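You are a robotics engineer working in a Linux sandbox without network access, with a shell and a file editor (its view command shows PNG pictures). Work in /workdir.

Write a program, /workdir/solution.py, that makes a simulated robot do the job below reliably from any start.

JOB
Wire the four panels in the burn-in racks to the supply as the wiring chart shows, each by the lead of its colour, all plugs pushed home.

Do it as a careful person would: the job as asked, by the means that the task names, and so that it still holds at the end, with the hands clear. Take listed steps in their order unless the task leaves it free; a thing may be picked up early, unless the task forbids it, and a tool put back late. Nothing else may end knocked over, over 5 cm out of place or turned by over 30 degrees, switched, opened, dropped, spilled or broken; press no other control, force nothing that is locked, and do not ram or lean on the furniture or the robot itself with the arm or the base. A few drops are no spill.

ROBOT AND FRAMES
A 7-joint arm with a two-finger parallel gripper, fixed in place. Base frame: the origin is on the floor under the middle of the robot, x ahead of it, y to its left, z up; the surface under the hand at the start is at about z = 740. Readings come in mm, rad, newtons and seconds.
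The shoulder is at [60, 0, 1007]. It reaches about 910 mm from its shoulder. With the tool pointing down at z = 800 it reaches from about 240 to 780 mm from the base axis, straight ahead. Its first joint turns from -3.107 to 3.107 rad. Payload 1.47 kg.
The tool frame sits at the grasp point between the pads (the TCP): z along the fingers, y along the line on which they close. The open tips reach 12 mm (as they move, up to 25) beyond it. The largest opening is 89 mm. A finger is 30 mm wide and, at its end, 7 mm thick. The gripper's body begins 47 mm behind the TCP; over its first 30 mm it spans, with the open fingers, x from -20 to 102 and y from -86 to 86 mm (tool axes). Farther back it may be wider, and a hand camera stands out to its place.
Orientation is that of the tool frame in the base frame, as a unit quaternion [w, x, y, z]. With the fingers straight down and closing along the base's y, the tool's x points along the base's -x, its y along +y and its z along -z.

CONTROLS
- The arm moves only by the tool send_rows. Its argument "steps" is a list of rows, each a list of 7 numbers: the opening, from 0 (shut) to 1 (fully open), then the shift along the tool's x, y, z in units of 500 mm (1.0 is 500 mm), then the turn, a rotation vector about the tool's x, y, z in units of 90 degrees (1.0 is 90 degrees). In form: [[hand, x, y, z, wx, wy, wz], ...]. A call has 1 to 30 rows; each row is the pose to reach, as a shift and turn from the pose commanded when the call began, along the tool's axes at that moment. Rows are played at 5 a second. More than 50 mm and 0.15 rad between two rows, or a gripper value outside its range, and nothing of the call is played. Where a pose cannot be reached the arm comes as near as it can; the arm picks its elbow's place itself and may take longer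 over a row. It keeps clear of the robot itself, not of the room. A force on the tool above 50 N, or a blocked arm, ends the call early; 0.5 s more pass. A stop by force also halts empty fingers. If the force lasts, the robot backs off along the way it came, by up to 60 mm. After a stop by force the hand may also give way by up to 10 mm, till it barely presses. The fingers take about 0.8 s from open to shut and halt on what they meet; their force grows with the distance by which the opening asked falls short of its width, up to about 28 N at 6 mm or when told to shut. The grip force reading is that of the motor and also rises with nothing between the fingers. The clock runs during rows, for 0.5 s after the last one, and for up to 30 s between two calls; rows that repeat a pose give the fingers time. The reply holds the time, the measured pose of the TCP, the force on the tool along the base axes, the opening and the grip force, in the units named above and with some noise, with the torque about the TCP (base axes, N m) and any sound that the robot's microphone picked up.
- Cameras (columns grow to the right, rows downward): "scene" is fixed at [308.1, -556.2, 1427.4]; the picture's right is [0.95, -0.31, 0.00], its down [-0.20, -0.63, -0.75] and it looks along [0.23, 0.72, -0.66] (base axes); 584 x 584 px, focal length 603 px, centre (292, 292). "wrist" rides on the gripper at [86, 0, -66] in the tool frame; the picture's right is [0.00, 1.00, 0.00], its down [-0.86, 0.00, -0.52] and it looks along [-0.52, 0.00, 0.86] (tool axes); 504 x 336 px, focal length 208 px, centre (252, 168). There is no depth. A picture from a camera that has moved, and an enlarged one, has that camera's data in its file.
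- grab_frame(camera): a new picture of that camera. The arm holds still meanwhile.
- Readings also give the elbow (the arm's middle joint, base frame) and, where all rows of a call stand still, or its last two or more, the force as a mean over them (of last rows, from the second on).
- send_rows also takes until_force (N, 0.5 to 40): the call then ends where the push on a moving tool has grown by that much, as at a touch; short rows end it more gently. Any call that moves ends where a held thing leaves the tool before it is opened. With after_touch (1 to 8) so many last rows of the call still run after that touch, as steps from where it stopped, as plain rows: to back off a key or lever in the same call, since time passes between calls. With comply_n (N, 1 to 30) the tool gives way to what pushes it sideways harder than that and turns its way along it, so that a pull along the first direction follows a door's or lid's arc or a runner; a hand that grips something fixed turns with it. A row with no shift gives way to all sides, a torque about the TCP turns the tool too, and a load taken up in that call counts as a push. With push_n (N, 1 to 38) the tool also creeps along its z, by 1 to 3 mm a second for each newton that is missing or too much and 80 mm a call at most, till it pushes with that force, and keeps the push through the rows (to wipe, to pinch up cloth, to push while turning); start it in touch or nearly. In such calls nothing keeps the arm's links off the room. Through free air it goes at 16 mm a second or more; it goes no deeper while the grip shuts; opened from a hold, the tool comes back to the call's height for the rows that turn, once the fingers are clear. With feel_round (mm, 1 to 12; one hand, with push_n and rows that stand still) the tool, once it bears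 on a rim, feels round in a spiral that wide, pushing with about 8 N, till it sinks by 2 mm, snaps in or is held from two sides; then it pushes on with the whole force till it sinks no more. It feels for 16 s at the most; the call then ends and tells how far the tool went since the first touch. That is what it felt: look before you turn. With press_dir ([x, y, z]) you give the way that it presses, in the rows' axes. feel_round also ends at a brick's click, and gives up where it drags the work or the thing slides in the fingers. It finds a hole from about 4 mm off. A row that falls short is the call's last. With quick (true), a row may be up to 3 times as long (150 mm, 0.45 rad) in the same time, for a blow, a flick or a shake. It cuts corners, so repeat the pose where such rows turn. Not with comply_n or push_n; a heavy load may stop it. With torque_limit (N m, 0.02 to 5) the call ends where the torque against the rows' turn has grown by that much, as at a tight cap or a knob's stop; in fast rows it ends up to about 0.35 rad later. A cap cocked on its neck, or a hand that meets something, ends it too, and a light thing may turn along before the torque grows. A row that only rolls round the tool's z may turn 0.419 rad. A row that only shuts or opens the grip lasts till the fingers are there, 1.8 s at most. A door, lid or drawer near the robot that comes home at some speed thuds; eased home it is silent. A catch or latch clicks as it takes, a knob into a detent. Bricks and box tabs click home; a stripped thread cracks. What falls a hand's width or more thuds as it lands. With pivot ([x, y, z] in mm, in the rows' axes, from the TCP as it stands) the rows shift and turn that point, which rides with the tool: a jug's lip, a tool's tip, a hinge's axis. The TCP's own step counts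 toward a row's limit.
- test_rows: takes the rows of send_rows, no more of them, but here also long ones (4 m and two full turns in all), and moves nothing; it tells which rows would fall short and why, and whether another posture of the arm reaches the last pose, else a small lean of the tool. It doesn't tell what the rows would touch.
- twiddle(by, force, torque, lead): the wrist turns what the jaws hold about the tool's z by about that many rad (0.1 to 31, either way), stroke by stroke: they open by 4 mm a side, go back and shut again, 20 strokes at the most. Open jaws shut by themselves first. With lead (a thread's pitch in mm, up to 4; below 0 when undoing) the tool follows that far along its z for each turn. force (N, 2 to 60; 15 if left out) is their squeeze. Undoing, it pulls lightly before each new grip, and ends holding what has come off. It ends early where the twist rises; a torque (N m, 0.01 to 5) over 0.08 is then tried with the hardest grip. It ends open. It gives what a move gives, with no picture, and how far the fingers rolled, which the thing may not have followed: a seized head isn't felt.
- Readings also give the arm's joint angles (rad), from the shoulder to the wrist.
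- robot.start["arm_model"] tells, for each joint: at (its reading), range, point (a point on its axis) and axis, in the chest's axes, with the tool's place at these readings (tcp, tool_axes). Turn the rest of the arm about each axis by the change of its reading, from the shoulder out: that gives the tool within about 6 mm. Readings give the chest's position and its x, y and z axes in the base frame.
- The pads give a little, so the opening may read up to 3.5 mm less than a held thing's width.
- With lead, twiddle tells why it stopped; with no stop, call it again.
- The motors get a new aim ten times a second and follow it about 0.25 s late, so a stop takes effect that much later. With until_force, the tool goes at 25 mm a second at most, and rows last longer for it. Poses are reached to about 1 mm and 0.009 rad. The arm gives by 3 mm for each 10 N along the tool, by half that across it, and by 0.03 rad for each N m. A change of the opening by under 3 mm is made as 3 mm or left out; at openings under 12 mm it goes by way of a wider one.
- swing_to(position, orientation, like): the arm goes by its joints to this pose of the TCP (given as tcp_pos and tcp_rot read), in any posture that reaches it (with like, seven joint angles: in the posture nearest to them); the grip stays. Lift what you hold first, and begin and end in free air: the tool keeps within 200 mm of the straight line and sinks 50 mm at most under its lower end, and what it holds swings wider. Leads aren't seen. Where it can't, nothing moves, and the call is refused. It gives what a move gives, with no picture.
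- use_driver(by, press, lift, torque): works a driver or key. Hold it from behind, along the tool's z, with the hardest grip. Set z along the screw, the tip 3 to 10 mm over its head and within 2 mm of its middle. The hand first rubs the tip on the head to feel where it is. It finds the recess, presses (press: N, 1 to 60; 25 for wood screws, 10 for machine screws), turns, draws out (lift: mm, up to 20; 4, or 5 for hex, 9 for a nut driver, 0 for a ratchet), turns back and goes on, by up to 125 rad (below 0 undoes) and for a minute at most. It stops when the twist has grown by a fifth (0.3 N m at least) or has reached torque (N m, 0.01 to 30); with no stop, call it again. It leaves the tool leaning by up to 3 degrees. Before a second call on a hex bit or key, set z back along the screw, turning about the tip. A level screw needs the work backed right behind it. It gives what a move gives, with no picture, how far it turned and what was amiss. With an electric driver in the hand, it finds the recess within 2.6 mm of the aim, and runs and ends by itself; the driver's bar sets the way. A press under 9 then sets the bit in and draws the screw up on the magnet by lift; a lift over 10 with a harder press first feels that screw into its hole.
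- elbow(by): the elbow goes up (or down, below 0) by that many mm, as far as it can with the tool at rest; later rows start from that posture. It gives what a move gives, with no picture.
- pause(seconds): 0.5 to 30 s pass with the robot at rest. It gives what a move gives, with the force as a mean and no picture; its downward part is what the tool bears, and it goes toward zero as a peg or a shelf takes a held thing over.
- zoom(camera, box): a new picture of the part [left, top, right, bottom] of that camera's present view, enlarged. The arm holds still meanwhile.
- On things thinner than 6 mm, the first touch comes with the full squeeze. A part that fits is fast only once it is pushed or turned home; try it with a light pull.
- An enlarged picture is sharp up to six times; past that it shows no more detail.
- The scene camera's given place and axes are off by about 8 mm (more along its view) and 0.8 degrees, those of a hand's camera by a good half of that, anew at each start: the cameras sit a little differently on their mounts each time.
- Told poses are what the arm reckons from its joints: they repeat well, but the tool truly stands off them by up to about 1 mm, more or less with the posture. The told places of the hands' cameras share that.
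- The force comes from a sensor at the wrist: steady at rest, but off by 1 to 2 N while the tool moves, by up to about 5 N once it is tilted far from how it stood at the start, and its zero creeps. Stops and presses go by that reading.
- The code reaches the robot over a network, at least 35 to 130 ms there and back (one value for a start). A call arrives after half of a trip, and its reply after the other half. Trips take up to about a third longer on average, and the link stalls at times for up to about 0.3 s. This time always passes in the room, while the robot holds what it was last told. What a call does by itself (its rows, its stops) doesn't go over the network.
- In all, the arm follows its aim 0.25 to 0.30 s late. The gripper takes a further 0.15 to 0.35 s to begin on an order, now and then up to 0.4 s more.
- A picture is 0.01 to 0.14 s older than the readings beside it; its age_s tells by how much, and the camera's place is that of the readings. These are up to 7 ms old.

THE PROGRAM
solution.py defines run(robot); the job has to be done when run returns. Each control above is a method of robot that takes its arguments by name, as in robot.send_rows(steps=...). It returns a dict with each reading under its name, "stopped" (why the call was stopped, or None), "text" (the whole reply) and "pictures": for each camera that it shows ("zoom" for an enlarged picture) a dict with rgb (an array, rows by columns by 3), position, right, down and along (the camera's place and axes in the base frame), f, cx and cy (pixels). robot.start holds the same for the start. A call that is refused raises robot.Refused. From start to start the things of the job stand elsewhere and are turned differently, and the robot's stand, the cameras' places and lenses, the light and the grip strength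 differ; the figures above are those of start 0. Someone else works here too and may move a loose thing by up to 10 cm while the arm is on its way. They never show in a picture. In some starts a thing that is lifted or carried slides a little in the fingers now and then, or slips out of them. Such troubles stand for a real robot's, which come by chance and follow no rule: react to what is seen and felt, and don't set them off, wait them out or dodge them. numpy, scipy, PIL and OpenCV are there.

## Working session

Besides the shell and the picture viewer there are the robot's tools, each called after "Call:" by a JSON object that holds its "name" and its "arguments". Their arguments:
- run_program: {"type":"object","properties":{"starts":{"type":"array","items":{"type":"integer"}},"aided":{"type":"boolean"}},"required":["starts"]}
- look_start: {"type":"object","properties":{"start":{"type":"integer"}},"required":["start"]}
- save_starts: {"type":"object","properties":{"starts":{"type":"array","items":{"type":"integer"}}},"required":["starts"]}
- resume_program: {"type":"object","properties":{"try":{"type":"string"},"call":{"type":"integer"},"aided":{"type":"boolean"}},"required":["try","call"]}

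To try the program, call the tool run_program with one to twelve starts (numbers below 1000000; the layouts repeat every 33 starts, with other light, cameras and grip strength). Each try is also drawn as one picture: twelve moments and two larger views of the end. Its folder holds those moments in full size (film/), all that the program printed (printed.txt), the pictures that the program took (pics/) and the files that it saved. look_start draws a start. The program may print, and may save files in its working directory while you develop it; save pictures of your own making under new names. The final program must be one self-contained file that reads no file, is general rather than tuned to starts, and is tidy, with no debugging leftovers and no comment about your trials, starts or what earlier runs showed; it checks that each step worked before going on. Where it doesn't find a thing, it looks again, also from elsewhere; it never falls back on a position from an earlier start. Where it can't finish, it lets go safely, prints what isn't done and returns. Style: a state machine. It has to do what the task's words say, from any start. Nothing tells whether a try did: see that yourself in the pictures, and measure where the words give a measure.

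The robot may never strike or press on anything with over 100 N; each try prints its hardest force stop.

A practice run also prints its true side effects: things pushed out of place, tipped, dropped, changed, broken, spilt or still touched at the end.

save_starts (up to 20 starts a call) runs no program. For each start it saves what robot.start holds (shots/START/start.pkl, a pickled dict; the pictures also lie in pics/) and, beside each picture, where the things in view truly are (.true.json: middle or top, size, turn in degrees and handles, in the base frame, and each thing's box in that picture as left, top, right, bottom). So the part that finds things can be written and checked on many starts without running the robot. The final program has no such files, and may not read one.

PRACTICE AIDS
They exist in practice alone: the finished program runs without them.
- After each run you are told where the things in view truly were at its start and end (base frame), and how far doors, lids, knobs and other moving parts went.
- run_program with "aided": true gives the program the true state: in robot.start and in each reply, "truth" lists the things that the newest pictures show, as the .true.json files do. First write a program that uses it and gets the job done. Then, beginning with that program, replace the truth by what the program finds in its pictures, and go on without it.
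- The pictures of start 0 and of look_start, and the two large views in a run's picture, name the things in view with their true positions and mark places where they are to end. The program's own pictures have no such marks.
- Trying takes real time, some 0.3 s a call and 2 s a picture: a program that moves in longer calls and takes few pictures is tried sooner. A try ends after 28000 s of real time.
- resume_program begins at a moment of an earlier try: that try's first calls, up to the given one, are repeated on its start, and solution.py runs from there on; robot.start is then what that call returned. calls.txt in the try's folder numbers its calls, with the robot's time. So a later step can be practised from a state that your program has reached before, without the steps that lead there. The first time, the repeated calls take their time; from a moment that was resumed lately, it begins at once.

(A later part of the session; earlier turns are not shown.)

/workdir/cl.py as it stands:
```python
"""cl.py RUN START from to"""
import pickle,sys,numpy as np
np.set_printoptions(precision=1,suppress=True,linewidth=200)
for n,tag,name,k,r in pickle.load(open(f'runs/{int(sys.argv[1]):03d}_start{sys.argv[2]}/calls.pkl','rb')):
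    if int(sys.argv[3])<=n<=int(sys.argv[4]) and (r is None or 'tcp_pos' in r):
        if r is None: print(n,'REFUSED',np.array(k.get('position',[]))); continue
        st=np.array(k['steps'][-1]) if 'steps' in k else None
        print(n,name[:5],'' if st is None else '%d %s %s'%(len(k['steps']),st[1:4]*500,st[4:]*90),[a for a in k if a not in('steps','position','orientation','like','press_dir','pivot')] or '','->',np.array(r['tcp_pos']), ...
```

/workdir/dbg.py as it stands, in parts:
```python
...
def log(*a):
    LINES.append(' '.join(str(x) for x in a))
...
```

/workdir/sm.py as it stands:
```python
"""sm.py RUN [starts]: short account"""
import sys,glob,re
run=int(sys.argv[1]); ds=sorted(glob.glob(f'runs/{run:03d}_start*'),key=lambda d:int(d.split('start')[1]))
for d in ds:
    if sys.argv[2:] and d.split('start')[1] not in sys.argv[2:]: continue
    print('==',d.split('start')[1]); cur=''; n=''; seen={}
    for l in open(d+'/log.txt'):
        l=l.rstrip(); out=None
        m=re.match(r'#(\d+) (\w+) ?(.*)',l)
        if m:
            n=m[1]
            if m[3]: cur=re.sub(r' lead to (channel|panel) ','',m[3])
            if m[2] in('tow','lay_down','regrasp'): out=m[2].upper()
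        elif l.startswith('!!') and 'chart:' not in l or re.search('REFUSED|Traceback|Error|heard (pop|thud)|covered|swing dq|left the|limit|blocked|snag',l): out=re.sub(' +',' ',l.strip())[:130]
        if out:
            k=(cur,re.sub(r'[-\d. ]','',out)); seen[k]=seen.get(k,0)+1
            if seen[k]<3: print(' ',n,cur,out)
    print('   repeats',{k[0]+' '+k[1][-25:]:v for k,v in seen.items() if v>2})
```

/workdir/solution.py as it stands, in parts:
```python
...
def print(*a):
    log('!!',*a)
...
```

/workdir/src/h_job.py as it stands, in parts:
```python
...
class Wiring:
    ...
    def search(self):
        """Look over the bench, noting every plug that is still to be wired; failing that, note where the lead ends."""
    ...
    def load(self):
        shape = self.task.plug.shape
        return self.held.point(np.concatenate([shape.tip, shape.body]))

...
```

```bash
cd /workdir && python sm.py 39 && python cl.py 39 102 300 345 && grep -n -E "^#(2[89]|3[0-9])[0-9] |press|felt|block|fit#3" runs/039_start102/log.txt | sed -n 1,80p | cut -c1-150
```

```text
== 100
  82 blue2 TOW
  164 white1 LAY_DOWN
  294 whiteB LAY_DOWN
  415 redC LAY_DOWN
  469 redC #496 swing dq [-0.4 -0. 0.4 0. 0. 0. -0. ] [-0. 0. -0.8 2.4 -1.9 0.1 1.3]
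   repeats {}
== 102
  121 white1 TOW
  203 red4 !! insert: the plug did not snap in; it stayed -5.4 mm short
  224 red4 LAY_DOWN
  290 yellowA #324 heard None stopped in row 1: the arm was blocked (hand on something outside); the commanded pose is now the measured one [-4.
  290 yellowA !! insert: the plug did not snap in; it stayed -2.5 mm short
  334 yellowA #341 heard None stopped in row 1: the arm was blocked (hand on something outside); the commanded pose is now the measured one [-0.
  404 yellowA REGRASP
  470 whiteB !! insert: the plug did not snap in; it stayed 0.7 mm short
  507 whiteB LAY_DOWN
  536 redC LAY_DOWN
  618 whiteB !! insert: the plug did not snap in; it stayed 1.1 mm short
  654 whiteB LAY_DOWN
  673 whiteB TOW
  858 whiteB TOW
  926 whiteB #966 swing dq [ 0.3 0. -0.3 -0. -0. -0. 0. ] [-0.6 -0. 0. 2.4 1.5 0.9 -2.2]
   repeats {'yellowA dposeisnowthemeasuredone[': 4, 'whiteB notsnapin;itstayedmmshort': 4, 'whiteB LAY_DOWN': 4}
== 103
  254 whiteB LAY_DOWN
   repeats {}
== 104
   repeats {}
== 105
  367 redC #390 swing dq [-0.3 -0. 0.3 0. 0. 0. -0. ] [-0.1 0. -0.4 2.6 -1.3 -0.6 1.1]
  367 redC #391 swing dq [-0.7 0. 0.7 0. 0. -0. -0. ] [ 0.2 -0. -0.7 2.5 -2.1 -0.4 1.8]
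   repeats {'redC #swingdq[][]': 3}
== 107
  51 yellow3 TOW
  51 yellow3 !! tow: there is no good place to draw the plug to
  104 yellow3 TOW
  163 yellow3 !! tow: the fingers missed the lead
  187 white1 !! grasp: the fingers closed to 0.0 mm
  261 yellow3 !! insert: the plug did not snap in; it stayed 10.1 mm short
  283 yellow3 LAY_DOWN
  302 white1 !! grasp: the fingers closed to 0.0 mm
  356 white1 TOW
  356 white1 !! tow: the fingers missed the lead
  520 whiteB !! release: a lead holds the hand back
  596 redC LAY_DOWN
  650 redC #671 swing dq [-0.3 -0. 0.3 0. 0. 0. -0. ] [-0.2 0. -0.4 2.6 -1.3 -0.6 1.1]
  650 redC #672 swing dq [-0.7 0. 0.7 0. 0. -0. -0. ] [ 0.2 -0. -0.7 2.5 -2.1 -0.4 1.8]
   repeats {'yellow3 TOW': 3, 'white1 rasp:thefingersclosedtomm': 3}
== 109
  309 blueD !! insert: the plug did not snap in; it stayed 4.2 mm short
  336 blueD LAY_DOWN
  424 redC !! inspect: the blue lead to panel D is not home
  424 redC #444 swing dq [-0.3 -0. 0.3 0. 0. 0. -0. ] [-0.2 0. -0.4 2.7 -1.3 -0.6 1.1]
  424 redC #445 swing dq [-0.7 0. 0.7 0. 0. -0. -0. ] [ 0.2 -0. -0.7 2.5 -2.1 -0.4 1.8]
  448 blueD REGRASP
  448 blueD #451 swing dq [ 0.4 0. -0.4 -0. -0. -0. 0. ] [-0.1 0. -0.4 2.7 -1.3 -0.6 1. ]
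  471 blueD #493 swing dq [-0.7 0. 0.6 0. 0.1 -0. -0.1] [ 0.2 -0. -0.7 2.5 -2.1 -0.4 1.8]
   repeats {}
== 113
  178 red4 TOW
  225 red4 LAY_DOWN
  240 red4 TOW
  266 red4 !! locate: the plug there is the lead's other end
  337 red4 covered
  492 blueD #497 swing dq [ 0.4 0. -0.4 0. 0. -0. -0. ] [-0.1 0. -0. 2.2 -0.7 1. 1.9]
  554 redC LAY_DOWN
  608 redC #629 swing dq [-0.3 -0. 0.3 0. 0. 0. -0. ] [-0.2 0. -0.4 2.6 -1.3 -0.6 1.1]
  608 redC #630 swing dq [-0.7 0. 0.7 0. 0. -0. -0. ] [ 0.2 -0. -0.7 2.5 -2.1 -0.4 1.8]
   repeats {'red4 TOW': 4, 'redC #swingdq[][]': 3}
== 114
  332 redC LAY_DOWN
  379 redC #401 swing dq [-0.4 -0. 0.4 -0. -0. 0. -0. ] [-0.1 0. -0.5 2.6 -1.3 -0.6 1.1]
  379 redC #402 swing dq [-0.9 -0. 0.9 0. 0. 0. -0. ] [ 0.3 0. -0.9 2.4 -2. -0.4 1.8]
   repeats {}
== 115
  82 blue2 TOW
  115 blue2 TOW
  343 whiteB LAY_DOWN
  423 blueD #435 heard snap stopped in row 1: the force on the tool passed its limit at 50 N (the readings are from after the stop); the comma
  485 redC #505 swing dq [-0.3 -0. 0.3 0. 0. 0. -0. ] [-0.2 0. -0.4 2.6 -1.3 -0.6 1.1]
  485 redC #506 swing dq [-0.7 0. 0.7 0. 0. -0. -0. ] [ 0.2 -0. -0.7 2.5 -2.1 -0.4 1.8]
   repeats {'blue2 TOW': 3, 'redC #swingdq[][]': 3}
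== 116
  245 whiteB LAY_DOWN
  368 redC LAY_DOWN
  422 redC #443 swing dq [ 0.3 0. -0.3 -0. 0. 0. -0. ] [-0.8 0. 0. 2.3 1.4 0.9 -2.1]
  422 redC #448 swing dq [-0.4 -0. 0.4 -0. 0. 0. -0. ] [-0.2 0. -0.6 2.5 -1.9 0.1 1.3]
   repeats {}
== 117
  306 blueD #316 heard snap stopped in row 1: the force on the tool passed its limit at 50 N (the readings are from after the stop); the comma
  344 redC #345 heard thud the held thing left the tool; the commanded pose is now the measured one [-1.5, 0.6, -2.5]
  344 redC !! carry: a move ended early: the held thing left the tool; the commanded pose is now the measured one
  396 redC #418 swing dq [-0.3 -0. 0.3 0. 0. 0. -0. ] [-0.2 0. -0.4 2.7 -1.3 -0.6 1.1]
  396 redC #419 swing dq [-0.7 0. 0.6 0. 0. -0. -0. ] [ 0.2 -0. -0.7 2.5 -2.1 -0.4 1.8]
   repeats {'redC #swingdq[][]': 3}
300 send_ 1 [3.1 1.  1.8] [0. 0. 0.]  -> [686.4 514.8 800.6] [-2.  -2.2 11.5] 14.9  
301 send_ 1 [2.9 0.5 2. ] [0. 0. 0.]  -> [686.1 514.7 800.3] [-2. -2. 14.] 14.9  
302 send_ 1 [2.9 0.5 2.1] [0. 0. 0.]  -> [685.6 514.4 798.7] [-1.7 -0.7 14.7] 14.9  
303 send_ 1 [2.5 0.4 2.4] [0. 0. 0.]  -> [685.6 514.3 798.7] [-2.6 -1.8 18.3] 14.9  
304 send_ 1 [2.8 0.7 2.1] [0. 0. 0.]  -> [685.6 514.2 798.6] [-7.1 -5.  23.1] 14.9  
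305 send_ 1 [3.6 2.3 1.3] [0. 0. 0.]  -> [685.3 514.  798.3] [-1.6  0.3 23.4] 14.9  
306 send_ 1 [2.3 0.4 2.7] [0. 0. 0.]  -> [685.2 514.  798.2] [-2.1 -1.3 26.8] 15.1  
307 send_ 1 [-24.1  -6.3 -19. ] [0. 0. 0.]  -> [685.7 514.6 798.7] [ 4.9  4.1 -0.4] 15.1  
308 send_ 1 [-1.8 -2.7  1.4] [0. 0. 0.]  -> [686.6 514.8 799.2] [-4.5 -3.9  2.1] 15.1  
309 send_ 1 [ 0.2  2.  -2.3] [0. 0. 0.]  -> [686.3 514.7 799.6] [ 0.   0.  -0.4] 15.1  
310 send_ 3 [0. 0. 0.] [0. 0. 0.] ['push_n', 'feel_round'] -> [686.4 513.8 798.3] [-7.2 -9.3 11.5] 14.9  
311 send_ 1 [0. 0. 0.] [0. 0. 0.]  -> [686.4 513.8 798.3] [-7.6 -9.4 12.3] 14.9  
312 send_ 1 [-1.6  3.6 -7.8] [0. 0. 0.]  -> [685.6 513.6 798.5] [9. 6. 1.] 14.9  
313 send_ 1 [-2.9 -4.8  1.6] [0. 0. 0.]  -> [686.4 513.9 798.7] [-3.7 -4.3  4.4] 14.9  
314 send_ 1 [-0.5  1.6 -3.2] [0. 0. 0.]  -> [686.1 513.9 798.7] [2.7 1.  0.7] 14.9  
315 send_ 1 [ 2.2 -1.1  2.8] [0. 0. 0.]  -> [686.2 513.8 798.6] [-0.1 -0.4  4.3] 14.9  
316 send_ 1 [ 2.5 -0.1  2.5] [0. 0. 0.]  -> [686.3 513.7 798.5] [-3.3 -3.1  8.6] 14.9  
317 send_ 1 [3.1 1.  1.8] [0. 0. 0.]  -> [686.4 513.6 798.2] [-3.2 -2.2 11.2] 14.9  
318 send_ 1 [2.9 1.  2. ] [0. 0. 0.]  -> [686.3 513.6 797.8] [-2.7 -1.8 13.4] 14.9  
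319 send_ 1 [2.8 0.8 2.1] [0. 0. 0.]  -> [686.2 513.5 797.7] [-1.9 -0.6 16.3] 14.9  
320 send_ 1 [2.5 0.5 2.4] [0. 0. 0.]  -> [686.2 513.4 797.6] [-3.3 -2.5 20.1] 14.9  
321 send_ 1 [3.  1.  1.9] [0. 0. 0.]  -> [686.2 513.3 797.5] [-3.8 -2.4 22.6] 14.9  
322 send_ 1 [3.  1.2 2. ] [0. 0. 0.]  -> [686.1 513.1 797.4] [-2.4 -1.9 25.6] 14.9  
323 send_ 1 [2.9 0.7 2.1] [0. 0. 0.]  -> [685.8 513.2 796.9] [-5.2 -3.2 28.5] 14.9  
324 send_ 1 [3.2 1.7 1.8] [0. 0. 0.]  -> [685.5 513.1 796.7] [-4.3 -3.6  2.6] 14.9  stopped in row 1: the arm was blocked (hand o
325 send_ 1 [3.3 1.4 1.5] [0. 0. 0.]  -> [685.3 513.  796.6] [-0.2  0.6  4.2] 15.1  
326 send_ 1 [ 2.3 -0.   2.6] [0. 0. 0.]  -> [685.3 512.9 796.6] [-3.9 -1.9  8.4] 15.1  
327 send_ 1 [2.9 1.3 2. ] [0. 0. 0.]  -> [685.3 512.9 796.5] [-4.6 -3.4 11.4] 15.1  
328 send_ 1 [3.2 1.5 1.6] [0. 0. 0.]  -> [685.2 512.5 796.5] [-2.1 -1.1 13.7] 15.1  
329 send_ 1 [2.7 0.7 2.2] [0. 0. 0.]  -> [685.2 512.4 796.4] [-4.5 -3.3 17.3] 15.1  
330 send_ 1 [3.2 1.5 1.6] [0. 0. 0.]  -> [685.1 512.3 796.3] [ 0.2 -0.2 18.2] 15.1  
331 send_ 1 [ 2.5 -0.2  2.4] [0. 0. 0.]  -> [685.1 512.2 796.2] [-3.3 -2.3 23.1] 15.1  
332 send_ 1 [3.  1.1 1.9] [0. 0. 0.]  -> [685.1 512.1 796.1] [-3.5 -1.7 25.3] 15.1  
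333 send_ 1 [2.9 1.1 2. ] [0. 0. 0.]  -> [684.8 512.2 795.3] [-5.1 -3.8 29.3] 16.1  
334 send_ 1 [-24.5  -7.7 -17.6] [0. 0. 0.]  -> [685.1 512.7 795.7] [-1.1 -0.7  1.8] 16.3  
335 send_ 1 [-3.6  0.1 -3.5] [0. 0. 0.]  -> [685.2 512.8 795.8] [ 6.4  5.2 -4.5] 16.3  
336 send_ 1 [-4.9 -2.5 -1.9] [0. 0. 0.]  -> [685.5 513.  796. ] [ -0.8  -1.3 -12.1] 16.3  
337 send_ 1 [-3.4 -0.  -3.6] [0. 0. 0.]  -> [685.5 513.  796.1] [  3.4   0.6 -13.5] 16.3  
338 send_ 1 [-3.9 -1.5 -3.1] [0. 0. 0.]  -> [685.5 513.1 796.1] [  4.8   2.4 -14.6] 16.3  
339 send_ 1 [-4.3 -2.  -2.7] [0. 0. 0.]  -> [686.  513.2 796.4] [  0.8  -0.7 -13.5] 16.3  
340 send_ 1 [-3.6 -0.6 -3.5] [0. 0. 0.]  -> [686.1 513.3 796.4] [  3.2   2.  -14.8] 16.1  
341 send_ 1 [-4.2 -1.4 -2.8] [0. 0. 0.]  -> [686.2 513.4 796.5] [-0.9 -2.5 -6.7] 16.1  stopped in row 1: the arm was blocked (hand o
342 send_ 1 [-3.1  0.1 -4. ] [0. 0. 0.]  -> [686.2 513.4 796.5] [  4.9   3.  -11.2] 16.1  
343 send_ 1 [-4.4 -1.9 -2.6] [0. 0. 0.]  -> [686.3 513.5 796.7] [  1.   -0.6 -12.9] 16.1  
344 send_ 1 [-3.5 -0.5 -3.5] [0. 0. 0.]  -> [686.3 513.5 796.7] [  4.2   2.7 -14.7] 16.1  
345 send_ 1 [-4.3 -1.7 -2.7] [0. 0. 0.]  -> [686.4 513.6 796.8] [  6.4   3.5 -15.5] 16.1  
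17:      press [-3.1 -1.1  1.2] [0.  0.1 0.1] True
32:      press [-0.  -1.3  0.1] [-0.   0.   0.3] True
53:      press [-1.1 -1.   1.2] [-0. -0. -0.] True
67:      press [ 5.3 -1.4  1.1] [-0.1  0.1  0.1] False
84:      press [ 1.6 -1.5  1.8] [-0.1  0.1  0.1] True
94:#283 carry 
97:      block -0.5
98:#290 insert 
99:      press [-1.5  0.5  0.5] [ 0.   0.1 -0. ] False
101:      felt [-0.6  0.2  1.3] [-0.3  0.1  0.1] []
102:      #324 heard None stopped in row 1: the arm was blocked (hand on something outside); the commanded pose is now the measured one [-4.3, -3.6, 2
103:      press2 [ 1.6 -0.5  2.2] [-0.4  2.4  2. ] False
105:#334 recover 
106:      #341 heard None stopped in row 1: the arm was blocked (hand on something outside); the commanded pose is now the measured one [-0.9, -2.5, -
107:      #347 heard None stopped in row 1: the arm was blocked (hand on something outside); the commanded pose is now the measured one [-1.1, -1.8, -
111:      #356 heard None stopped in row 1: the arm was blocked (hand on something outside); the commanded pose is now the measured one [2.1, 0.3, -6.
114:#366 locate blue lead to panel D
116:#375 grasp 
117:      fit#379 flat 15.0 0.44 1.00 [ 0.5 -0.2  0. ] [0.  0.  0.1]
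119:      fit#384 flat 15.0 0.49 1.00 [ 0.6 -1.  -1.9] [-0.   0.1  0. ]
120:      fit#384 flat 15.0 0.49 1.00 [ 0.9 -0.9 -3.3] [0.  2.  0.4]
122:#384 carry 
123:      fit#389 flat 15.0 0.45 1.00 [ 1.3 -0.  -1.4] [-0.  -1.6 -0.3]
124:      fit#389 flat 15.0 0.47 1.00 [ 1.3 -0.  -2.5] [-0.  -0.3 -0.6]
125:      block -0.0
126:#391 insert 
127:      press [-1.4 -0.4 -0.2] [-0.1  0.  -0.1] True
135:      press [-0.6  0.6 -0.4] [0.  0.1 0.2] False
150:      block 0.2
152:      press [-0.7  0.6 -1. ] [-0.3  0.2 -0.1] False
153:      felt [-0.8  0.6 -0.9] [ 0.2  0.7 -0.1] []
154:      press2 [-1.   0.7 -0.8] [ 0.   0.8 -0.3] False
178:      block 0.1
180:      press [-0.4 -0.  -0.4] [0.1 0.1 0.1] True
193:      block 0.6
195:      press [-1.5 -0.1 -0.7] [ 0. -0.  0.] False
196:      felt [-1.7  0.5 -0.3] [-0.5  1.1 -1.7] []
197:      press2 [-1.6  0.8 -0.1] [-0.7  1.3 -1.9] False
220:      block 0.4
222:      press [-0.5  0.5 -0.7] [-0.   0.2 -0.2] False
223:      felt [-0.6  0.9 -0.3] [ 0.9  1.2 -1.3] []
224:      press2 [-0.6  1.1 -0.5] [ 0.9  1.3 -1.3] False
240:      block 0.0
242:      press [-0.3  1.2 -0.9] [-0.2  0.2 -0.3] False
243:      felt [-0.1  1.1 -1. ] [ 0.4 -0.4  0. ] []
244:      press2 [-0.1  1.1 -1. ] [ 0.2 -0.3 -0. ] False
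267:      block 0.3
269:      press [-0.3  0.3 -0.5] [-0.1 -0.2  0.1] True
```

```bash
cd /workdir && sed -n 84,98p runs/039_start102/log.txt | cut -c1-170; sed -n 136,156p runs/039_start102/log.txt | cut -c1-170; python cl.py 39 102 286 299; python cl.py 39 102 468 500; cat runs/039_start102/printed.txt | tail -5; grep -n -E "^ *(306|485) " runs/039_start102/calls.txt | cut -c1-200
```

```text
      press [ 1.6 -1.5  1.8] [-0.1  0.1  0.1] True
#265 release 
#267 locate yellow lead to panel A
   at [387.1 374.  746. ] yaw 110 ([388.0, 371.0, 746.0], -95.0) 15.0 tilt 45
#274 grasp 
      fit#278 flat 15.0 0.51 1.00 [0.3 0.3 0. ] [ 0.  -0.  -0.1]
      shut 15.1 tips 1.2
      fit#283 flat 15.0 0.46 1.00 [ 0.6  0.3 -2.8] [-0. -1.  0.]
      fit#283 flat 15.0 0.47 1.00 [ 0.6  0.3 -3.6] [ 0.  -0.2 -0.1]
   width 14.9
#283 carry 
      fit#288 flat 15.0 0.41 1.00 [-0.8 -0.8 -0.6] [-0.   3.2  0.7]
      fit#288 flat 15.0 0.51 1.00 [-0.5 -0.9 -4. ] [ 0.  -3.4  0.1]
      block -0.5
#290 insert 
#425 release 
#427 locate white lead to panel B
#434 search white lead to panel B
#442 locate white lead to panel B
   at [525.8 482.8 747.5] yaw 82 ([526.0, 480.0, 747.0], -8.0) 12.0 tilt 55
#448 grasp 
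      fit#457 flat 12.0 0.53 0.27 [ 0.4  0.1 -0. ] [-0.  0.  0.]
      shut 12.0 tips 1.5
      fit#462 flat 12.0 0.40 0.00 [-0.1  0.8 -1.4] [0.  0.2 0.2]
      fit#462 flat 12.0 0.40 0.00 [ 0.7  0.7 -7.4] [ 0.   9.1 -0.1]
   width 12.0
#462 carry 
      fit#468 flat 12.0 0.38 0.00 [-0.5 -1.  -0.5] [-0.  -0.3  0.1]
      fit#468 flat 12.0 0.36 0.00 [ 1.  -1.1 -7.1] [  0.  -18.6  -0.2]
      block 0.2
#470 insert 
      press [-0.7  0.6 -1. ] [-0.3  0.2 -0.1] False
      felt [-0.8  0.6 -0.9] [ 0.2  0.7 -0.1] []
      press2 [-1.   0.7 -0.8] [ 0.   0.8 -0.3] False
!! insert: the plug did not snap in; it stayed 0.7 mm short
#499 recover 
286 swing   -> [607.8 428.5 866. ] [-0.1  0.4 -0.2] 15.1  
287 swing   -> [685.8 445.4 884.5] [-0.3 -0.2 -0.8] 15.1  
289 send_ 21 [  0.   0. 100.] [0. 0. 0.] ['until_force'] -> [685.1 515.7 813. ] [-0.5 -0.4 -0.9] 15.1  
291 send_ 1 [ 1.6 -0.5  1.2] [0. 0. 0.]  -> [686.3 514.8 810.9] [-0.5  0.  -0.5] 15.1  
292 send_ 1 [1.2 0.3 1.6] [0. 0. 0.]  -> [685.3 515.2 809. ] [-0.4  0.1 -0.5] 15.1  
293 send_ 1 [ 1.4 -0.4  1.4] [0. 0. 0.]  -> [686.4 514.7 807. ] [-0.1  0.2 -0.6] 15.1  
294 send_ 1 [1.1 0.4 1.7] [0. 0. 0.]  -> [685.9 515.9 804.9] [-0.1  0.2 -0.4] 15.1  
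295 send_ 1 [1.7 0.1 1.1] [0. 0. 0.]  -> [685.7 514.9 803.4] [0.5 0.  0.3] 15.1  
296 send_ 1 [ 1.2 -0.1  1.6] [0. 0. 0.]  -> [686.3 515.1 802.6] [-0.5 -0.8  1.3] 14.9  
297 send_ 1 [1.3 0.3 1.5] [0. 0. 0.]  -> [686.1 515.2 801.9] [-0.5 -1.2  2.8] 14.9  
298 send_ 1 [ 2.7 -0.   2.3] [0. 0. 0.]  -> [686.4 515.  801. ] [-2.  -3.1  5.7] 14.9  
299 send_ 1 [3.1 0.5 1.8] [0. 0. 0.]  -> [686.5 514.9 800.7] [-3.3 -3.   9.2] 14.9  
469 send_ 21 [  0.  -0. 100.] [0. 0. 0.] ['until_force'] -> [665.1 456.2 813.9] [ 0.   0.7 -0.1] 12.0  
471 send_ 1 [ 0.9 -0.8  1.8] [0. 0. 0.]  -> [666.  455.5 811.4] [ 0.   0.4 -0.3] 12.0  
472 send_ 1 [ 1.4 -0.3  1.4] [0. 0. 0.]  -> [665.6 454.7 809.5] [ 0.1  0.2 -0.2] 12.0  
473 send_ 1 [1.2 0.3 1.6] [0. 0. 0.]  -> [665.5 454.6 807.5] [ 0.5  0.4 -0.3] 12.0  
474 send_ 1 [1.2 0.4 1.6] [0. 0. 0.]  -> [664.9 455.4 805.4] [ 0.2  0.6 -0.4] 12.0  
475 send_ 1 [ 0.8 -0.2  1.9] [0. 0. 0.]  -> [666.2 454.5 804.2] [-0.1 -1.2  0.9] 12.0  
476 send_ 1 [1.6 0.4 1.4] [0. 0. 0.]  -> [666.2 454.8 803.8] [-0.7 -3.   2.9] 12.0  
477 send_ 1 [1.6 0.2 1.4] [0. 0. 0.]  -> [665.8 454.9 802.8] [ 0.  -2.5  4.2] 12.0  
478 send_ 1 [ 2.  -1.1  2.9] [0. 0. 0.]  -> [666.1 454.8 802.1] [-1.6 -3.6  7.6] 12.0  
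479 send_ 1 [ 2.5 -1.5  2.5] [0. 0. 0.]  -> [666.1 454.7 801.7] [-1.2 -2.6  9.7] 12.0  
480 send_ 1 [ 2.4 -1.2  2.6] [0. 0. 0.]  -> [666.3 454.5 800.3] [-0.1 -1.8 11.4] 12.0  
481 send_ 1 [ 2.  -0.9  2.8] [0. 0. 0.]  -> [666.4 454.2 799.5] [-0.8 -1.6 13.8] 12.0  
482 send_ 1 [ 2.2 -0.8  2.7] [0. 0. 0.]  -> [666.1 454.3 798.6] [-0.8 -1.2 16. ] 12.0  
483 send_ 1 [ 2.2 -0.7  2.7] [0. 0. 0.]  -> [666.  454.3 798.5] [-2.7 -2.9 20.2] 12.0  
484 send_ 1 [ 2.8 -1.3  2.3] [0. 0. 0.]  -> [665.9 454.1 798.4] [-1.8 -1.2 22.8] 12.0  
485 send_ 1 [ 2.5 -0.7  2.5] [0. 0. 0.]  -> [665.8 454.1 798.4] [-2.  -1.6 26.2] 12.0  
486 send_ 1 [-19.1   6.2 -19.9] [0. 0. 0.]  -> [666.5 454.4 798.8] [ 3.3  2.1 -0.1] 12.0  
487 send_ 3 [0. 0. 0.] [0. 0. 0.] ['push_n', 'feel_round'] -> [666.2 454.6 798.7] [ 0.9 -0.4  0. ] 12.0  stopped in row 3: it sank and bears again, or
488 send_ 1 [0. 0. 0.] [0. 0. 0.]  -> [666.3 454.6 798.7] [ 0.6 -0.1  0.2] 12.0  
489 send_ 1 [ 1.9 -0.3  3. ] [0. 0. 0.]  -> [666.2 454.6 798.6] [-2.3 -2.6  4.7] 12.0  
490 send_ 1 [ 2.7 -1.2  2.4] [0. 0. 0.]  -> [666.1 454.5 798.6] [-2.6 -2.7  7.4] 12.0  
491 send_ 1 [ 2.8 -1.2  2.3] [0. 0. 0.]  -> [666.  454.4 798.5] [-1.7 -1.7 10.7] 12.0  
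492 send_ 1 [ 2.5 -0.8  2.5] [0. 0. 0.]  -> [665.9 454.4 798.4] [-1.7 -1.  13.7] 12.0  
493 send_ 1 [ 2.5 -0.6  2.5] [0. 0. 0.]  -> [665.8 454.4 798.4] [-4.9 -3.6 18.1] 12.0  
494 send_ 1 [ 3.4 -1.5  1.8] [0. 0. 0.]  -> [665.6 454.3 798.3] [-1.8 -1.  19.9] 12.0  
495 send_ 1 [ 2.6 -0.6  2.5] [0. 0. 0.]  -> [665.6 454.2 798.4] [-1.9 -0.9 22.5] 12.0  
496 send_ 1 [ 2.6 -0.6  2.5] [0. 0. 0.]  -> [665.5 454.1 798.3] [-3.4 -1.5 26.9] 12.0  
497 send_ 1 [ 3.  -0.8  2.1] [0. 0. 0.]  -> [665.3 454.1 798.2] [-2.2 -1.4 29.3] 12.0  
498 send_ 1 [ 2.7 -0.7  2.4] [0. 0. 0.]  -> [665.2 454.1 798.2] [-3.2 -1.7 33.2] 12.0  
499 send_ 1 [-25.4   7.8 -24.2] [0. 0. 0.]  -> [666.1 454.4 798.9] [2.7 1.4 0.4] 12.0  
500 send_ 1 [-3.7  0.3 -3.5] [0. 0. 0.]  -> [666.3 454.4 799. ] [ 3.5  2.6 -4.2] 12.0  
done 8 fails [0, 0, 1, 1, 1, 6, 0, 1] calls 971 clock 1274.2 cpu 64
306:306 395.3 s send_rows
485:485 624.2 s send_rows
```

```bash
cd /workdir && cat > probe1.py <<'E'
import numpy as np
from scipy.spatial.transform import Rotation
def show(tag,r,col):
    t=r.get('truth'); t={x['name']:x for x in (t['things'] if isinstance(t,dict) else t)} if t else {}
    p=t.get('flat %s plug'%col,{})
    print(tag,r.get('tcp_pos'),r.get('wrist_force'),r.get('gripper_width'),r.get('heard'),p.get('centre'),p.get('size'),p.get('yaw'))
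def run(robot):
    s=robot.start; col='white' if s['gripper_width']<13 else 'yellow'
    show('start',s,col)
    R=Rotation.from_quat(np.roll(s['tcp_rot'],-1)).as_matrix()
    show('z',robot.zoom(camera='wrist',box=[190,120,316,204]),col)
    up=R.T@np.array([0,0,1.])
    def mv(o,d,n=1): return robot.send_rows(steps=[[o/89,*(np.array(d)/500),0,0,0]]*n)
    show('relax',mv(0,up*22),col)
    show('open',mv(s['gripper_width']+10,up*0,3),col)
    show('z',robot.zoom(camera='wrist',box=[190,120,316,204]),col)
    show('up',mv(s['gripper_width']+10,up*3,2),col)
    show('shut',mv(0,up*0,3),col)
    for i in range(8):
        r=mv(0,-up*3.5); show('push',r,col)
        if r.get('heard') or r['wrist_force'][2]>25: break
    show('z',robot.zoom(camera='wrist',box=[190,120,316,204]),col)
E
cp probe1.py solution.py
```

```text
(no output)
```

Call:
{"name": "resume_program", "arguments": {"try": "039_start102", "call": 485, "aided": true}}

```text
start 102: the program ran to its end; ended at 632 s after 10 calls; force stops 0; side effects: burn white lead a is still touched; burn yellow lead is still touched; picture: runs/040_start102/film.png
truly, at the start (base frame, mm): red test lead middle [438.0, 209.0, 742.0]; flat red plug middle [437.0, -52.0, 746.0], turned -94.0 degrees; round red plug middle [439.0, 471.0, 746.0], turned 3.0 degrees; yellow test lead middle [447.0, 118.0, 743.0]; flat yellow plug middle [395.0, 370.0, 746.0], turned -75.0 degrees; round yellow plug middle [466.0, -143.0, 746.0], turned 5.0 degrees; blue test lead middle [550.0, 79.0, 742.0]; flat blue plug middle [522.0, -180.0, 746.0], turned -113.0 degrees; round blue plug middle [578.0, 339.0, 746.0], turned -35.0 degrees; white test lead middle [568.0, 326.0, 742.0]; flat white plug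 middle [515.0, 581.0, 746.0], turned -95.0 degrees; round white plug middle [622.0, 69.0, 746.0], turned 14.0 degrees
truly, at the end (base frame, mm): red test lead middle [505.0, 140.0, 757.0]; flat red plug middle [436.0, -42.0, 746.0], turned -170.0 degrees; round red plug middle [642.0, 108.0, 780.0], turned 85.0 degrees; yellow test lead middle [603.0, 360.0, 786.0]; flat yellow plug middle [684.0, 535.0, 792.0], turned 90.0 degrees; round yellow plug middle [642.0, 157.0, 780.0], turned 84.0 degrees; blue test lead middle [593.0, 11.0, 799.0]; flat blue plug middle [685.0, -157.0, 789.0], turned 90.0 degrees; round blue plug middle [642.0, 204.0, 780.0], turned -76.0 degrees; white test lead middle [595.0, 360.0, 779.0]; flat white plug middle [685.0, 453.0, 790.0], turned 91.0 degrees; round white plug middle [642.0, 252.0, 779.0], turned -91.0 degrees; wiring chart middle [892.0, 171.0, 908.0], turned -91.0 degrees
start [665.9, 454.2, 798.5] [-2.0, -1.6, 26.2] 12.0 None [686.0, 453.0, 791.0] [12.0, 15.0, 42.0] 90.0
z None None None None [686.0, 453.0, 791.0] [12.0, 15.0, 42.0] 90.0
relax [666.1, 454.0, 798.7] [12.5, 9.5, 0.4] 12.0 None [686.0, 453.0, 791.0] [12.0, 15.0, 42.0] 90.0
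open [666.1, 454.1, 798.8] [0.0, 0.2, -0.5] 22.1 None [686.0, 453.0, 791.0] [12.0, 15.0, 42.0] 90.0
z None None None None [686.0, 453.0, 791.0] [12.0, 15.0, 42.0] 90.0
up [662.2, 448.9, 797.1] [0.2, 2.0, 0.3] 22.3 None [686.0, 453.0, 791.0] [12.0, 15.0, 42.0] 91.0
shut [661.0, 453.9, 796.7] [2.0, 7.8, -0.5] 12.0 None [685.0, 453.0, 791.0] [12.0, 15.0, 42.0] 91.0
push [661.0, 453.9, 796.7] [-0.5, 6.1, 1.9] 12.0 None [685.0, 453.0, 791.0] [12.0, 15.0, 42.0] 91.0
push [660.9, 453.8, 796.5] [-1.9, 4.9, 5.5] 12.0 None [685.0, 453.0, 791.0] [12.0, 15.0, 42.0] 91.0
push [661.3, 453.9, 794.9] [-2.3, 4.4, 8.1] 12.0 snap [685.0, 453.0, 790.0] [12.0, 15.0, 42.0] 91.0
z None None None None [685.0, 453.0, 790.0] [12.0, 15.0, 42.0] 91.0
```

```bash
cd /workdir && cat > probe1.py <<'E'
import numpy as np
from scipy.spatial.transform import Rotation
def show(tag,r,col):
    t=r.get('truth'); t={x['name']:x for x in (t['things'] if isinstance(t,dict) else t)} if t else {}
    p=t.get('flat %s plug'%col,{})
    print(tag,r.get('tcp_pos'),r.get('wrist_force'),r.get('gripper_width'),r.get('heard'),p.get('centre'),p.get('size'),p.get('yaw'))
def run(robot):
    s=robot.start; col='white' if s['gripper_width']<13 else 'yellow'
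    show('start',s,col)
    R=Rotation.from_quat(np.roll(s['tcp_rot'],-1)).as_matrix()
    show('z',robot.zoom(camera='wrist',box=[190,120,316,204]),col)
    up=R.T@np.array([0,0,1.])
    def mv(o,d,n=1): return robot.send_rows(steps=[[o/89,*(np.array(d)/500),0,0,0]]*n)
    show('open',mv(s['gripper_width']+10,up*0,3),col)
    show('z',robot.zoom(camera='wrist',box=[190,120,316,204]),col)
    show('up',mv(s['gripper_width']+10,[0,0,-3],2),col)
    r=mv(0,up*0,3); show('shut',r,col)
    for i in range(10):
        f=np.array(r['wrist_force'])*[1,1,0]
        r=mv(0,-up*3.5+0.35*R.T@f); show('push',r,col)
        if r.get('heard') or r['wrist_force'][2]>25: break
    show('z',robot.zoom(camera='wrist',box=[190,120,316,204]),col)
E
cp probe1.py solution.py; grep -n "SLOT_HEIGHT" src/c_fix.py | head -3
```

```text
3:SLOT_HEIGHT, SLOT_PITCH, BLOCK_WIDTH = 35.5, 82.0, 17.0
20:    blocks = [view.on_level(middle_of(blob), TABLE + SLOT_HEIGHT - 5)
36:        outline = view.on_level(np.argwhere(blob)[:, ::-1], TABLE + SLOT_HEIGHT)[:, :2]
```

Call:
{"name": "resume_program", "arguments": {"try": "039_start102", "call": 309, "aided": true}}

```text
start 102: the program ran to its end; ended at 410 s after 16 calls; force stops 0; side effects: burn yellow lead a is still touched; burn yellow lead is still touched; picture: runs/041_start102/film.png
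truly, at the start (base frame, mm): red test lead middle [438.0, 209.0, 742.0]; flat red plug middle [437.0, -52.0, 746.0], turned -94.0 degrees; round red plug middle [439.0, 471.0, 746.0], turned 3.0 degrees; yellow test lead middle [447.0, 118.0, 743.0]; flat yellow plug middle [395.0, 370.0, 746.0], turned -75.0 degrees; round yellow plug middle [466.0, -143.0, 746.0], turned 5.0 degrees; blue test lead middle [550.0, 79.0, 742.0]; flat blue plug middle [522.0, -180.0, 746.0], turned -113.0 degrees; round blue plug middle [578.0, 339.0, 746.0], turned -35.0 degrees; white test lead middle [568.0, 326.0, 742.0]; flat white plug middle [515.0, 581.0, 746.0], turned -95.0 degrees; round white plug middle [622.0, 69.0, 746.0], turned 14.0 degrees
truly, at the end (base frame, mm): red test lead middle [496.0, 140.0, 757.0]; flat red plug middle [436.0, -42.0, 746.0], turned -12.0 degrees; round red plug middle [642.0, 108.0, 780.0], turned 83.0 degrees; yellow test lead middle [589.0, 346.0, 789.0]; flat yellow plug middle [685.0, 536.0, 790.0], turned 90.0 degrees; round yellow plug middle [642.0, 156.0, 780.0], turned 95.0 degrees; blue test lead middle [529.0, 62.0, 751.0]; flat blue plug middle [523.0, -180.0, 746.0], turned -179.0 degrees; round blue plug middle [642.0, 204.0, 780.0], turned -91.0 degrees; white test lead middle [505.0, 289.0, 751.0]; round white plug middle [642.0, 252.0, 779.0], turned -91.0 degrees; wiring chart middle [892.0, 171.0, 908.0], turned -91.0 degrees
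start [686.2, 515.0, 799.6] [0.0, 0.0, -0.4] 15.1 None [686.0, 537.0, 793.0] [12.0, 15.0, 42.0] 90.0
z None None None None [686.0, 537.0, 793.0] [12.0, 15.0, 42.0] 90.0
open [686.2, 515.0, 799.7] [0.0, 0.1, -0.5] 24.7 None [682.0, 534.0, 794.0] [12.0, 15.0, 42.0] 91.0
z None None None None [682.0, 534.0, 794.0] [12.0, 15.0, 42.0] 91.0
up [686.2, 512.1, 802.7] [-0.2, 0.1, -0.9] 24.7 None [686.0, 532.0, 794.0] [12.0, 15.0, 42.0] 100.0
shut [686.2, 512.2, 802.8] [0.0, 0.0, -0.9] 15.1 None [686.0, 534.0, 794.0] [12.0, 15.0, 42.0] 90.0
push [686.7, 512.8, 802.1] [-0.9, 0.1, 3.2] 15.1 None [686.0, 534.0, 793.0] [12.0, 15.0, 42.0] 90.0
push [685.6, 514.7, 799.3] [0.4, 4.1, 2.8] 15.1 None [685.0, 537.0, 790.0] [12.0, 15.0, 42.0] 90.0
push [686.1, 514.9, 799.2] [-3.1, -0.6, 6.3] 15.1 None [686.0, 537.0, 790.0] [12.0, 15.0, 42.0] 90.0
push [686.1, 514.8, 799.0] [-4.2, -1.7, 10.2] 14.9 None [686.0, 537.0, 790.0] [12.0, 15.0, 42.0] 90.0
push [686.0, 514.7, 798.9] [-2.3, -0.9, 12.4] 14.9 None [685.0, 537.0, 790.0] [12.0, 15.0, 42.0] 90.0
push [686.0, 514.6, 798.8] [-4.3, -3.3, 16.1] 14.9 None [685.0, 537.0, 790.0] [12.0, 15.0, 42.0] 90.0
push [685.9, 514.7, 798.7] [-1.3, -1.0, 17.8] 14.9 None [685.0, 536.0, 790.0] [12.0, 15.0, 42.0] 90.0
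push [685.9, 514.6, 798.6] [-4.0, -2.9, 22.1] 15.1 None [685.0, 536.0, 790.0] [12.0, 15.0, 42.0] 90.0
push [685.7, 514.5, 798.4] [-1.1, -0.1, 23.3] 15.1 None [685.0, 536.0, 790.0] [12.0, 15.0, 42.0] 90.0
push [685.7, 514.4, 798.3] [-3.9, -2.1, 27.2] 15.1 None [685.0, 536.0, 790.0] [12.0, 15.0, 42.0] 90.0
z None None None None [685.0, 536.0, 790.0] [12.0, 15.0, 42.0] 90.0
```

```bash
cd /workdir && ls runs/041_start102/pics runs/040_start102/pics && python - <<'E'
import cv2,glob,numpy as np
fs=sorted(glob.glob('runs/041_start102/pics/*zoom.png'))+sorted(glob.glob('runs/040_start102/pics/*zoom.png'))
ims=[cv2.resize(cv2.imread(f),(504,336)) for f in fs[:6]]
cv2.imwrite('v/a.png',np.vstack([np.hstack(ims[:3]),np.hstack(ims[3:6])]))
E
```

```text
runs/040_start102/pics:
536_zoom.json
536_zoom.png
539_zoom.json
539_zoom.png
545_zoom.json
545_zoom.png

runs/041_start102/pics:
352_zoom.json
352_zoom.png
354_zoom.json
354_zoom.png
367_zoom.json
367_zoom.png
```

View /workdir/v/a.png

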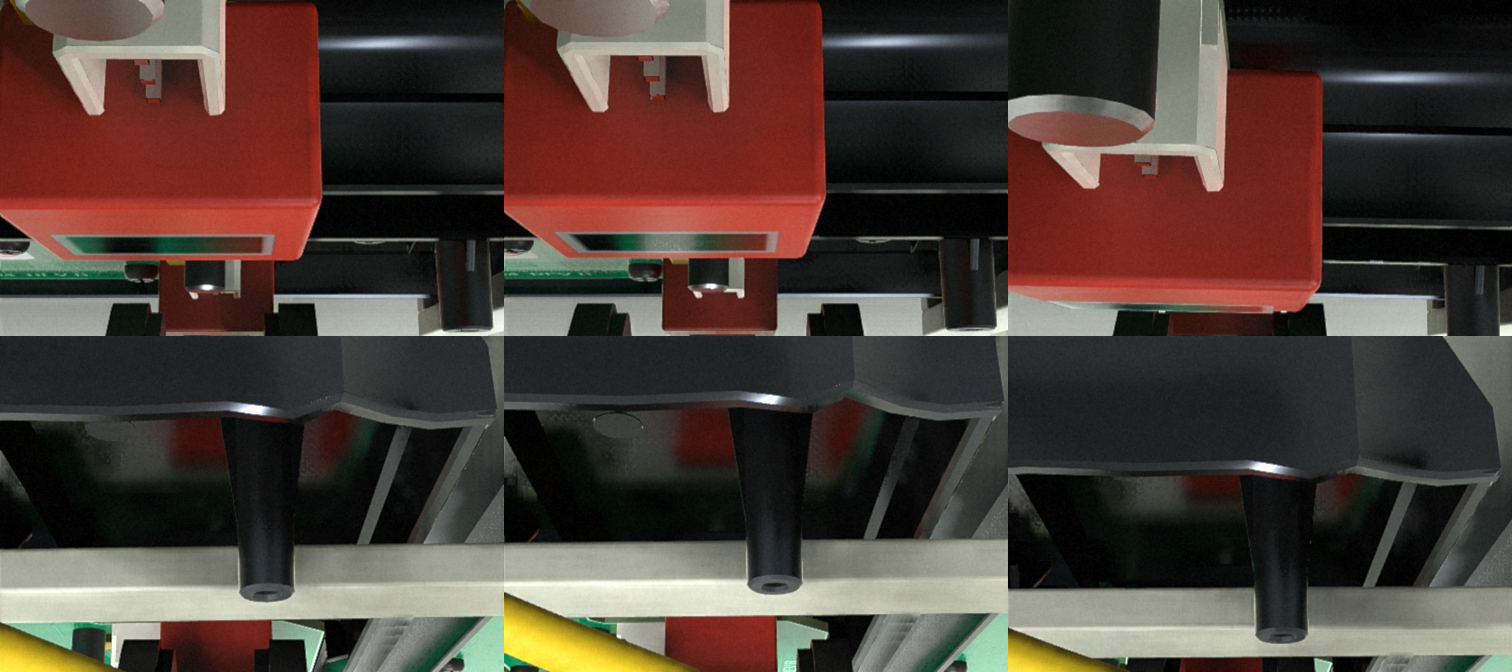

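```bash
cd /workdir && cat > probe1.py <<'E'
import numpy as np
from scipy.spatial.transform import Rotation
def show(tag,r,col):
    t=r.get('truth'); t={x['name']:x for x in (t['things'] if isinstance(t,dict) else t)} if t else {}
    p=t.get('flat %s plug'%col,{})
    print(tag,r.get('tcp_pos'),r.get('wrist_force'),r.get('wrist_torque'),r.get('gripper_width'),r.get('heard'),p.get('centre'),p.get('yaw'))
def run(robot):
    s=robot.start; col='white' if s['gripper_width']<13 else 'yellow'
    show('start',s,col)
    R=Rotation.from_quat(np.roll(s['tcp_rot'],-1)).as_matrix()
    box=[204,195,300,275]
    show('z',robot.zoom(camera='wrist',box=box),col)
    robot.zoom(camera='scene',box=[60,150,200,270])
    up=R.T@np.array([0,0,1.])
    def mv(o,d,n=1,w=(0,0,0),**k): return robot.send_rows(steps=[[o/89,*(np.array(d)/500),*(np.array(w)/90)]]*n,**k)
    tip=R.T@(np.array([686,535+3,772])-s['tcp_pos'])
    for ax in ([1,0,0],[0,1,0],[0,0,1]):
        for a in (3,-6,3):
            r=mv(0,[0,0,0],2,R.T@np.array(ax)*a,pivot=tip.tolist()); show('rot %s %s'%(ax,a),r,col)
            if r.get('heard'): break
        if r.get('heard'): break
    show('z',robot.zoom(camera='wrist',box=box),col)
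E
cp probe1.py solution.py
```

```text
(no output)
```

Call:
{"name": "resume_program", "arguments": {"try": "039_start102", "call": 304, "aided": true}}

```text
start 102: the program ran to its end; ended at 403 s after 12 calls; force stops 0; side effects: burn yellow lead a is still touched; burn yellow lead is still touched; picture: runs/042_start102/film.png
truly, at the start (base frame, mm): red test lead middle [438.0, 209.0, 742.0]; flat red plug middle [437.0, -52.0, 746.0], turned -94.0 degrees; round red plug middle [439.0, 471.0, 746.0], turned 3.0 degrees; yellow test lead middle [447.0, 118.0, 743.0]; flat yellow plug middle [395.0, 370.0, 746.0], turned -75.0 degrees; round yellow plug middle [466.0, -143.0, 746.0], turned 5.0 degrees; blue test lead middle [550.0, 79.0, 742.0]; flat blue plug middle [522.0, -180.0, 746.0], turned -113.0 degrees; round blue plug middle [578.0, 339.0, 746.0], turned -35.0 degrees; white test lead middle [568.0, 326.0, 742.0]; flat white plug middle [515.0, 581.0, 746.0], turned -95.0 degrees; round white plug middle [622.0, 69.0, 746.0], turned 14.0 degrees
truly, at the end (base frame, mm): red test lead middle [497.0, 140.0, 757.0]; flat red plug middle [436.0, -42.0, 746.0], turned -1.0 degrees; round red plug middle [642.0, 108.0, 780.0], turned 83.0 degrees; yellow test lead middle [591.0, 351.0, 795.0]; flat yellow plug middle [685.0, 530.0, 796.0], turned 93.0 degrees; round yellow plug middle [642.0, 156.0, 780.0], turned 95.0 degrees; blue test lead middle [529.0, 62.0, 751.0]; flat blue plug middle [523.0, -180.0, 746.0], turned -178.0 degrees; round blue plug middle [642.0, 204.0, 780.0], turned -90.0 degrees; white test lead middle [505.0, 288.0, 751.0]; round white plug middle [642.0, 252.0, 779.0], turned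 -91.0 degrees; wiring chart middle [892.0, 171.0, 908.0], turned -91.0 degrees
start [685.7, 514.4, 798.5] [-7.1, -5.0, 23.1] [0.32, 0.12, 0.08] 14.9 None [685.0, 536.0, 793.0] 90.0
z None None None None None [685.0, 536.0, 793.0] 90.0
rot [1, 0, 0] 3 [685.6, 513.2, 797.4] [-5.1, -3.8, 23.0] [0.38, 0.12, 0.18] 15.1 None [685.0, 535.0, 793.0] 90.0
rot [1, 0, 0] -6 [685.8, 515.2, 798.7] [-5.8, -4.1, 22.0] [0.2, 0.17, 0.08] 14.9 None [685.0, 537.0, 793.0] 90.0
rot [1, 0, 0] 3 [685.7, 514.1, 797.7] [-4.1, -2.5, 20.7] [0.29, 0.05, 0.08] 15.6 None [685.0, 534.0, 793.0] 89.0
rot [0, 1, 0] 3 [687.2, 514.2, 797.1] [-5.1, -3.0, 21.6] [0.16, 0.01, 0.08] 16.3 None [686.0, 533.0, 793.0] 90.0
rot [0, 1, 0] -6 [684.7, 514.1, 796.0] [-3.8, -3.2, 21.0] [0.21, 0.11, 0.02] 16.8 None [684.0, 532.0, 793.0] 90.0
rot [0, 1, 0] 3 [685.7, 514.2, 795.9] [-3.7, -3.7, 19.6] [0.24, -0.1, -0.04] 16.8 None [685.0, 532.0, 794.0] 90.0
rot [0, 0, 1] 3 [686.5, 514.0, 795.6] [-5.9, -4.8, 19.7] [0.2, 0.16, -0.08] 16.8 None [685.0, 530.0, 796.0] 94.0
rot [0, 0, 1] -6 [684.9, 513.3, 795.6] [-1.3, -1.7, 18.3] [0.25, 0.12, 0.08] 16.8 None [685.0, 530.0, 796.0] 92.0
rot [0, 0, 1] 3 [685.7, 513.7, 795.2] [-1.5, -2.3, 17.9] [0.26, 0.05, -0.19] 16.8 None [685.0, 530.0, 796.0] 93.0
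z None None None None None [685.0, 530.0, 796.0] 93.0
```

```bash
cd /workdir && python - <<'E'
import cv2,glob,numpy as np
fs=sorted(glob.glob('runs/042_start102/pics/*zoom.png'))
ims=[cv2.resize(cv2.imread(f),(600,500)) for f in fs[:3]]
cv2.imwrite('v/a.png',np.hstack([ims[0],ims[2]]))
E
```

```text
(no output)
```

View /workdir/v/a.png

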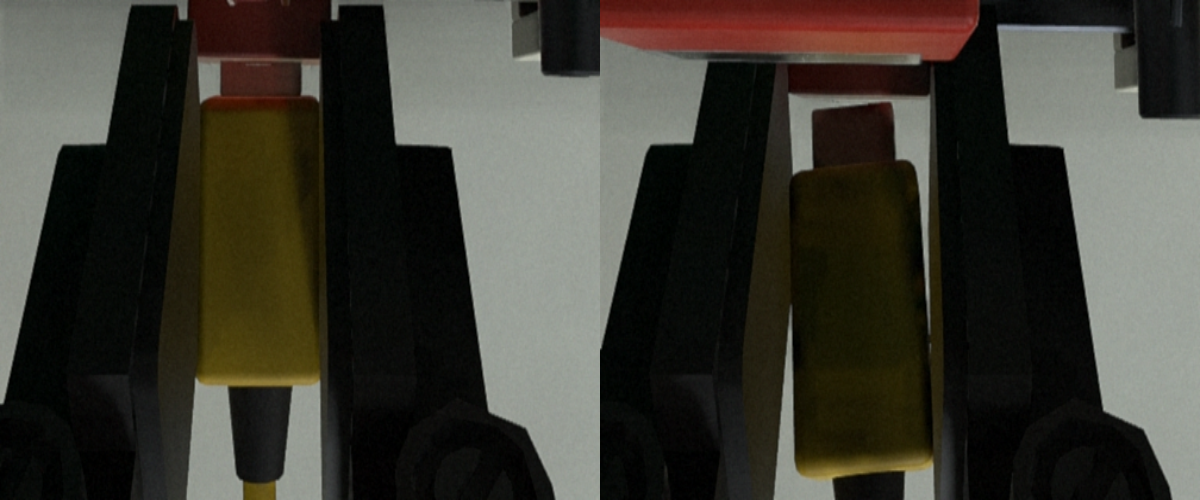

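```bash
cd /workdir && cat > t50.py <<'E'
import pickle,glob,re,numpy as np,sys
np.set_printoptions(precision=1,suppress=True,linewidth=200)
for run in sys.argv[1:]:
  for d in sorted(glob.glob(f'runs/{int(run):03d}_start*')):
    C=pickle.load(open(d+'/calls.pkl','rb')); L=open(d+'/log.txt').read().split('\n')
    cur='';w=0;tilt=0;out=[]
    for i,l in enumerate(L):
        m=re.match(r'#(\d+) locate (\w+) lead to (\w+) (\w)',l)
        if m: cur=m[4]
        m=re.search(r'([\d.]+) tilt (\d+)',l)
        if m: w,tilt=m[1],m[2]
        m=re.match(r'#(\d+) insert',l)
        if m and cur in 'ABCD':
            n=int(m[1]); p=re.search(r'press \[\s*(\S+)',L[i+1] if 'press' in L[i+1] else L[i+2])
            cs=[c for c in C if n<c[0]<n+26 and c[1]=='insert' and c[4]]
            k=next((j for j,c in enumerate(cs) if c[4].get('heard')=='snap'),None)
            if not p: continue
            if k is None: out.append(f'{cur}{w[:2]}/{tilt} NO {p[1]}')
            else: out.append(f'{cur}{w[:2]}/{tilt} {p[1]} F{cs[k-1][4]["wrist_force"][2]:.0f}')
    print(d[5:],' | '.join(out))
E
python t50.py 38 39
```

```text
038_start0 A15/55 0.4 F15 | B15/55 0.6 F16 | D15/55 -0.5 F17 | C12/55 -0.7 F19
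038_start11 A15/55 0.8 F17 | B15/55 1.1 F18 | D15/55 1. F16 | C15/65 0.9 F19
038_start12 A12/40 -0.5 F14 | B15/55 0.9 F17 | D15/55 -0.9 F20 | C15/65 -0.6 F19
038_start13 A15/55 0.8 F14 | B15/55 0.3 F17 | D15/55 0.4 F18 | C15/65 0.5 F16
038_start7 A15/55 -1. F16 | B15/55 -1. F20 | D15/55 0.3 F17 | C15/65 0.4 F18
038_start9 A15/55 1. F13 | B12/55 0.9 F25 | D15/55 -0.2 F16 | C15/65 -0.5 F21
039_start100 A15/55 1.7 F15 | B15/55 1. F18 | D15/55 0.2 F8 | C15/65 0.3 F18
039_start102 A15/45 NO -1.5 | D15/55 -1.4 F9 | B12/55 NO -0.7 | C15/65 -0.4 F16 | B12/55 NO -1.5 | B12/55 NO -0.5 | B12/55 NO -0.3 | B12/55 -0.3 F14
039_start103 A15/55 1.2 F18 | B15/55 1. F17 | D15/55 0.8 F17 | C15/65 0. F14
039_start104 A15/30 1.6 F19 | B15/55 1.8 F23 | D15/55 -1.5 F15 | C15/65 0.4 F21
039_start105 A15/55 0.2 F15 | B15/55 -0.5 F14 | D15/55 0.6 F20 | C15/65 1.3 F16
039_start107 A15/55 -0.6 F14 | B15/55 0.4 F18 | D15/55 0.8 F17 | C15/65 0.2 F13
039_start109 A15/55 -0.3 F17 | B15/55 -0.4 F15 | D15/55 NO -2.9 | D12/55 0.2 F14 | C15/65 0. F17
039_start113 A15/40 -0.3 F15 | B12/55 -0.2 F11 | D15/55 0.5 F17 | C15/65 -0.2 F18
039_start114 A15/55 1.1 F14 | B15/55 1. F15 | D15/55 0.6 F18 | C15/65 0.8 F18
039_start115 A15/55 0.2 F15 | B15/55 -0.1 F15 | D12/45 0.3 F23 | C15/65 1.2 F17
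039_start116 A15/55 0.4 F18 | B15/55 0.2 F9 | D15/55 1. F15 | C15/65 0.6 F16
039_start117 A15/55 -0.8 F16 | B15/55 -0. F16 | D15/55 0.2 F14 | C15/65 -1.5 F13
```

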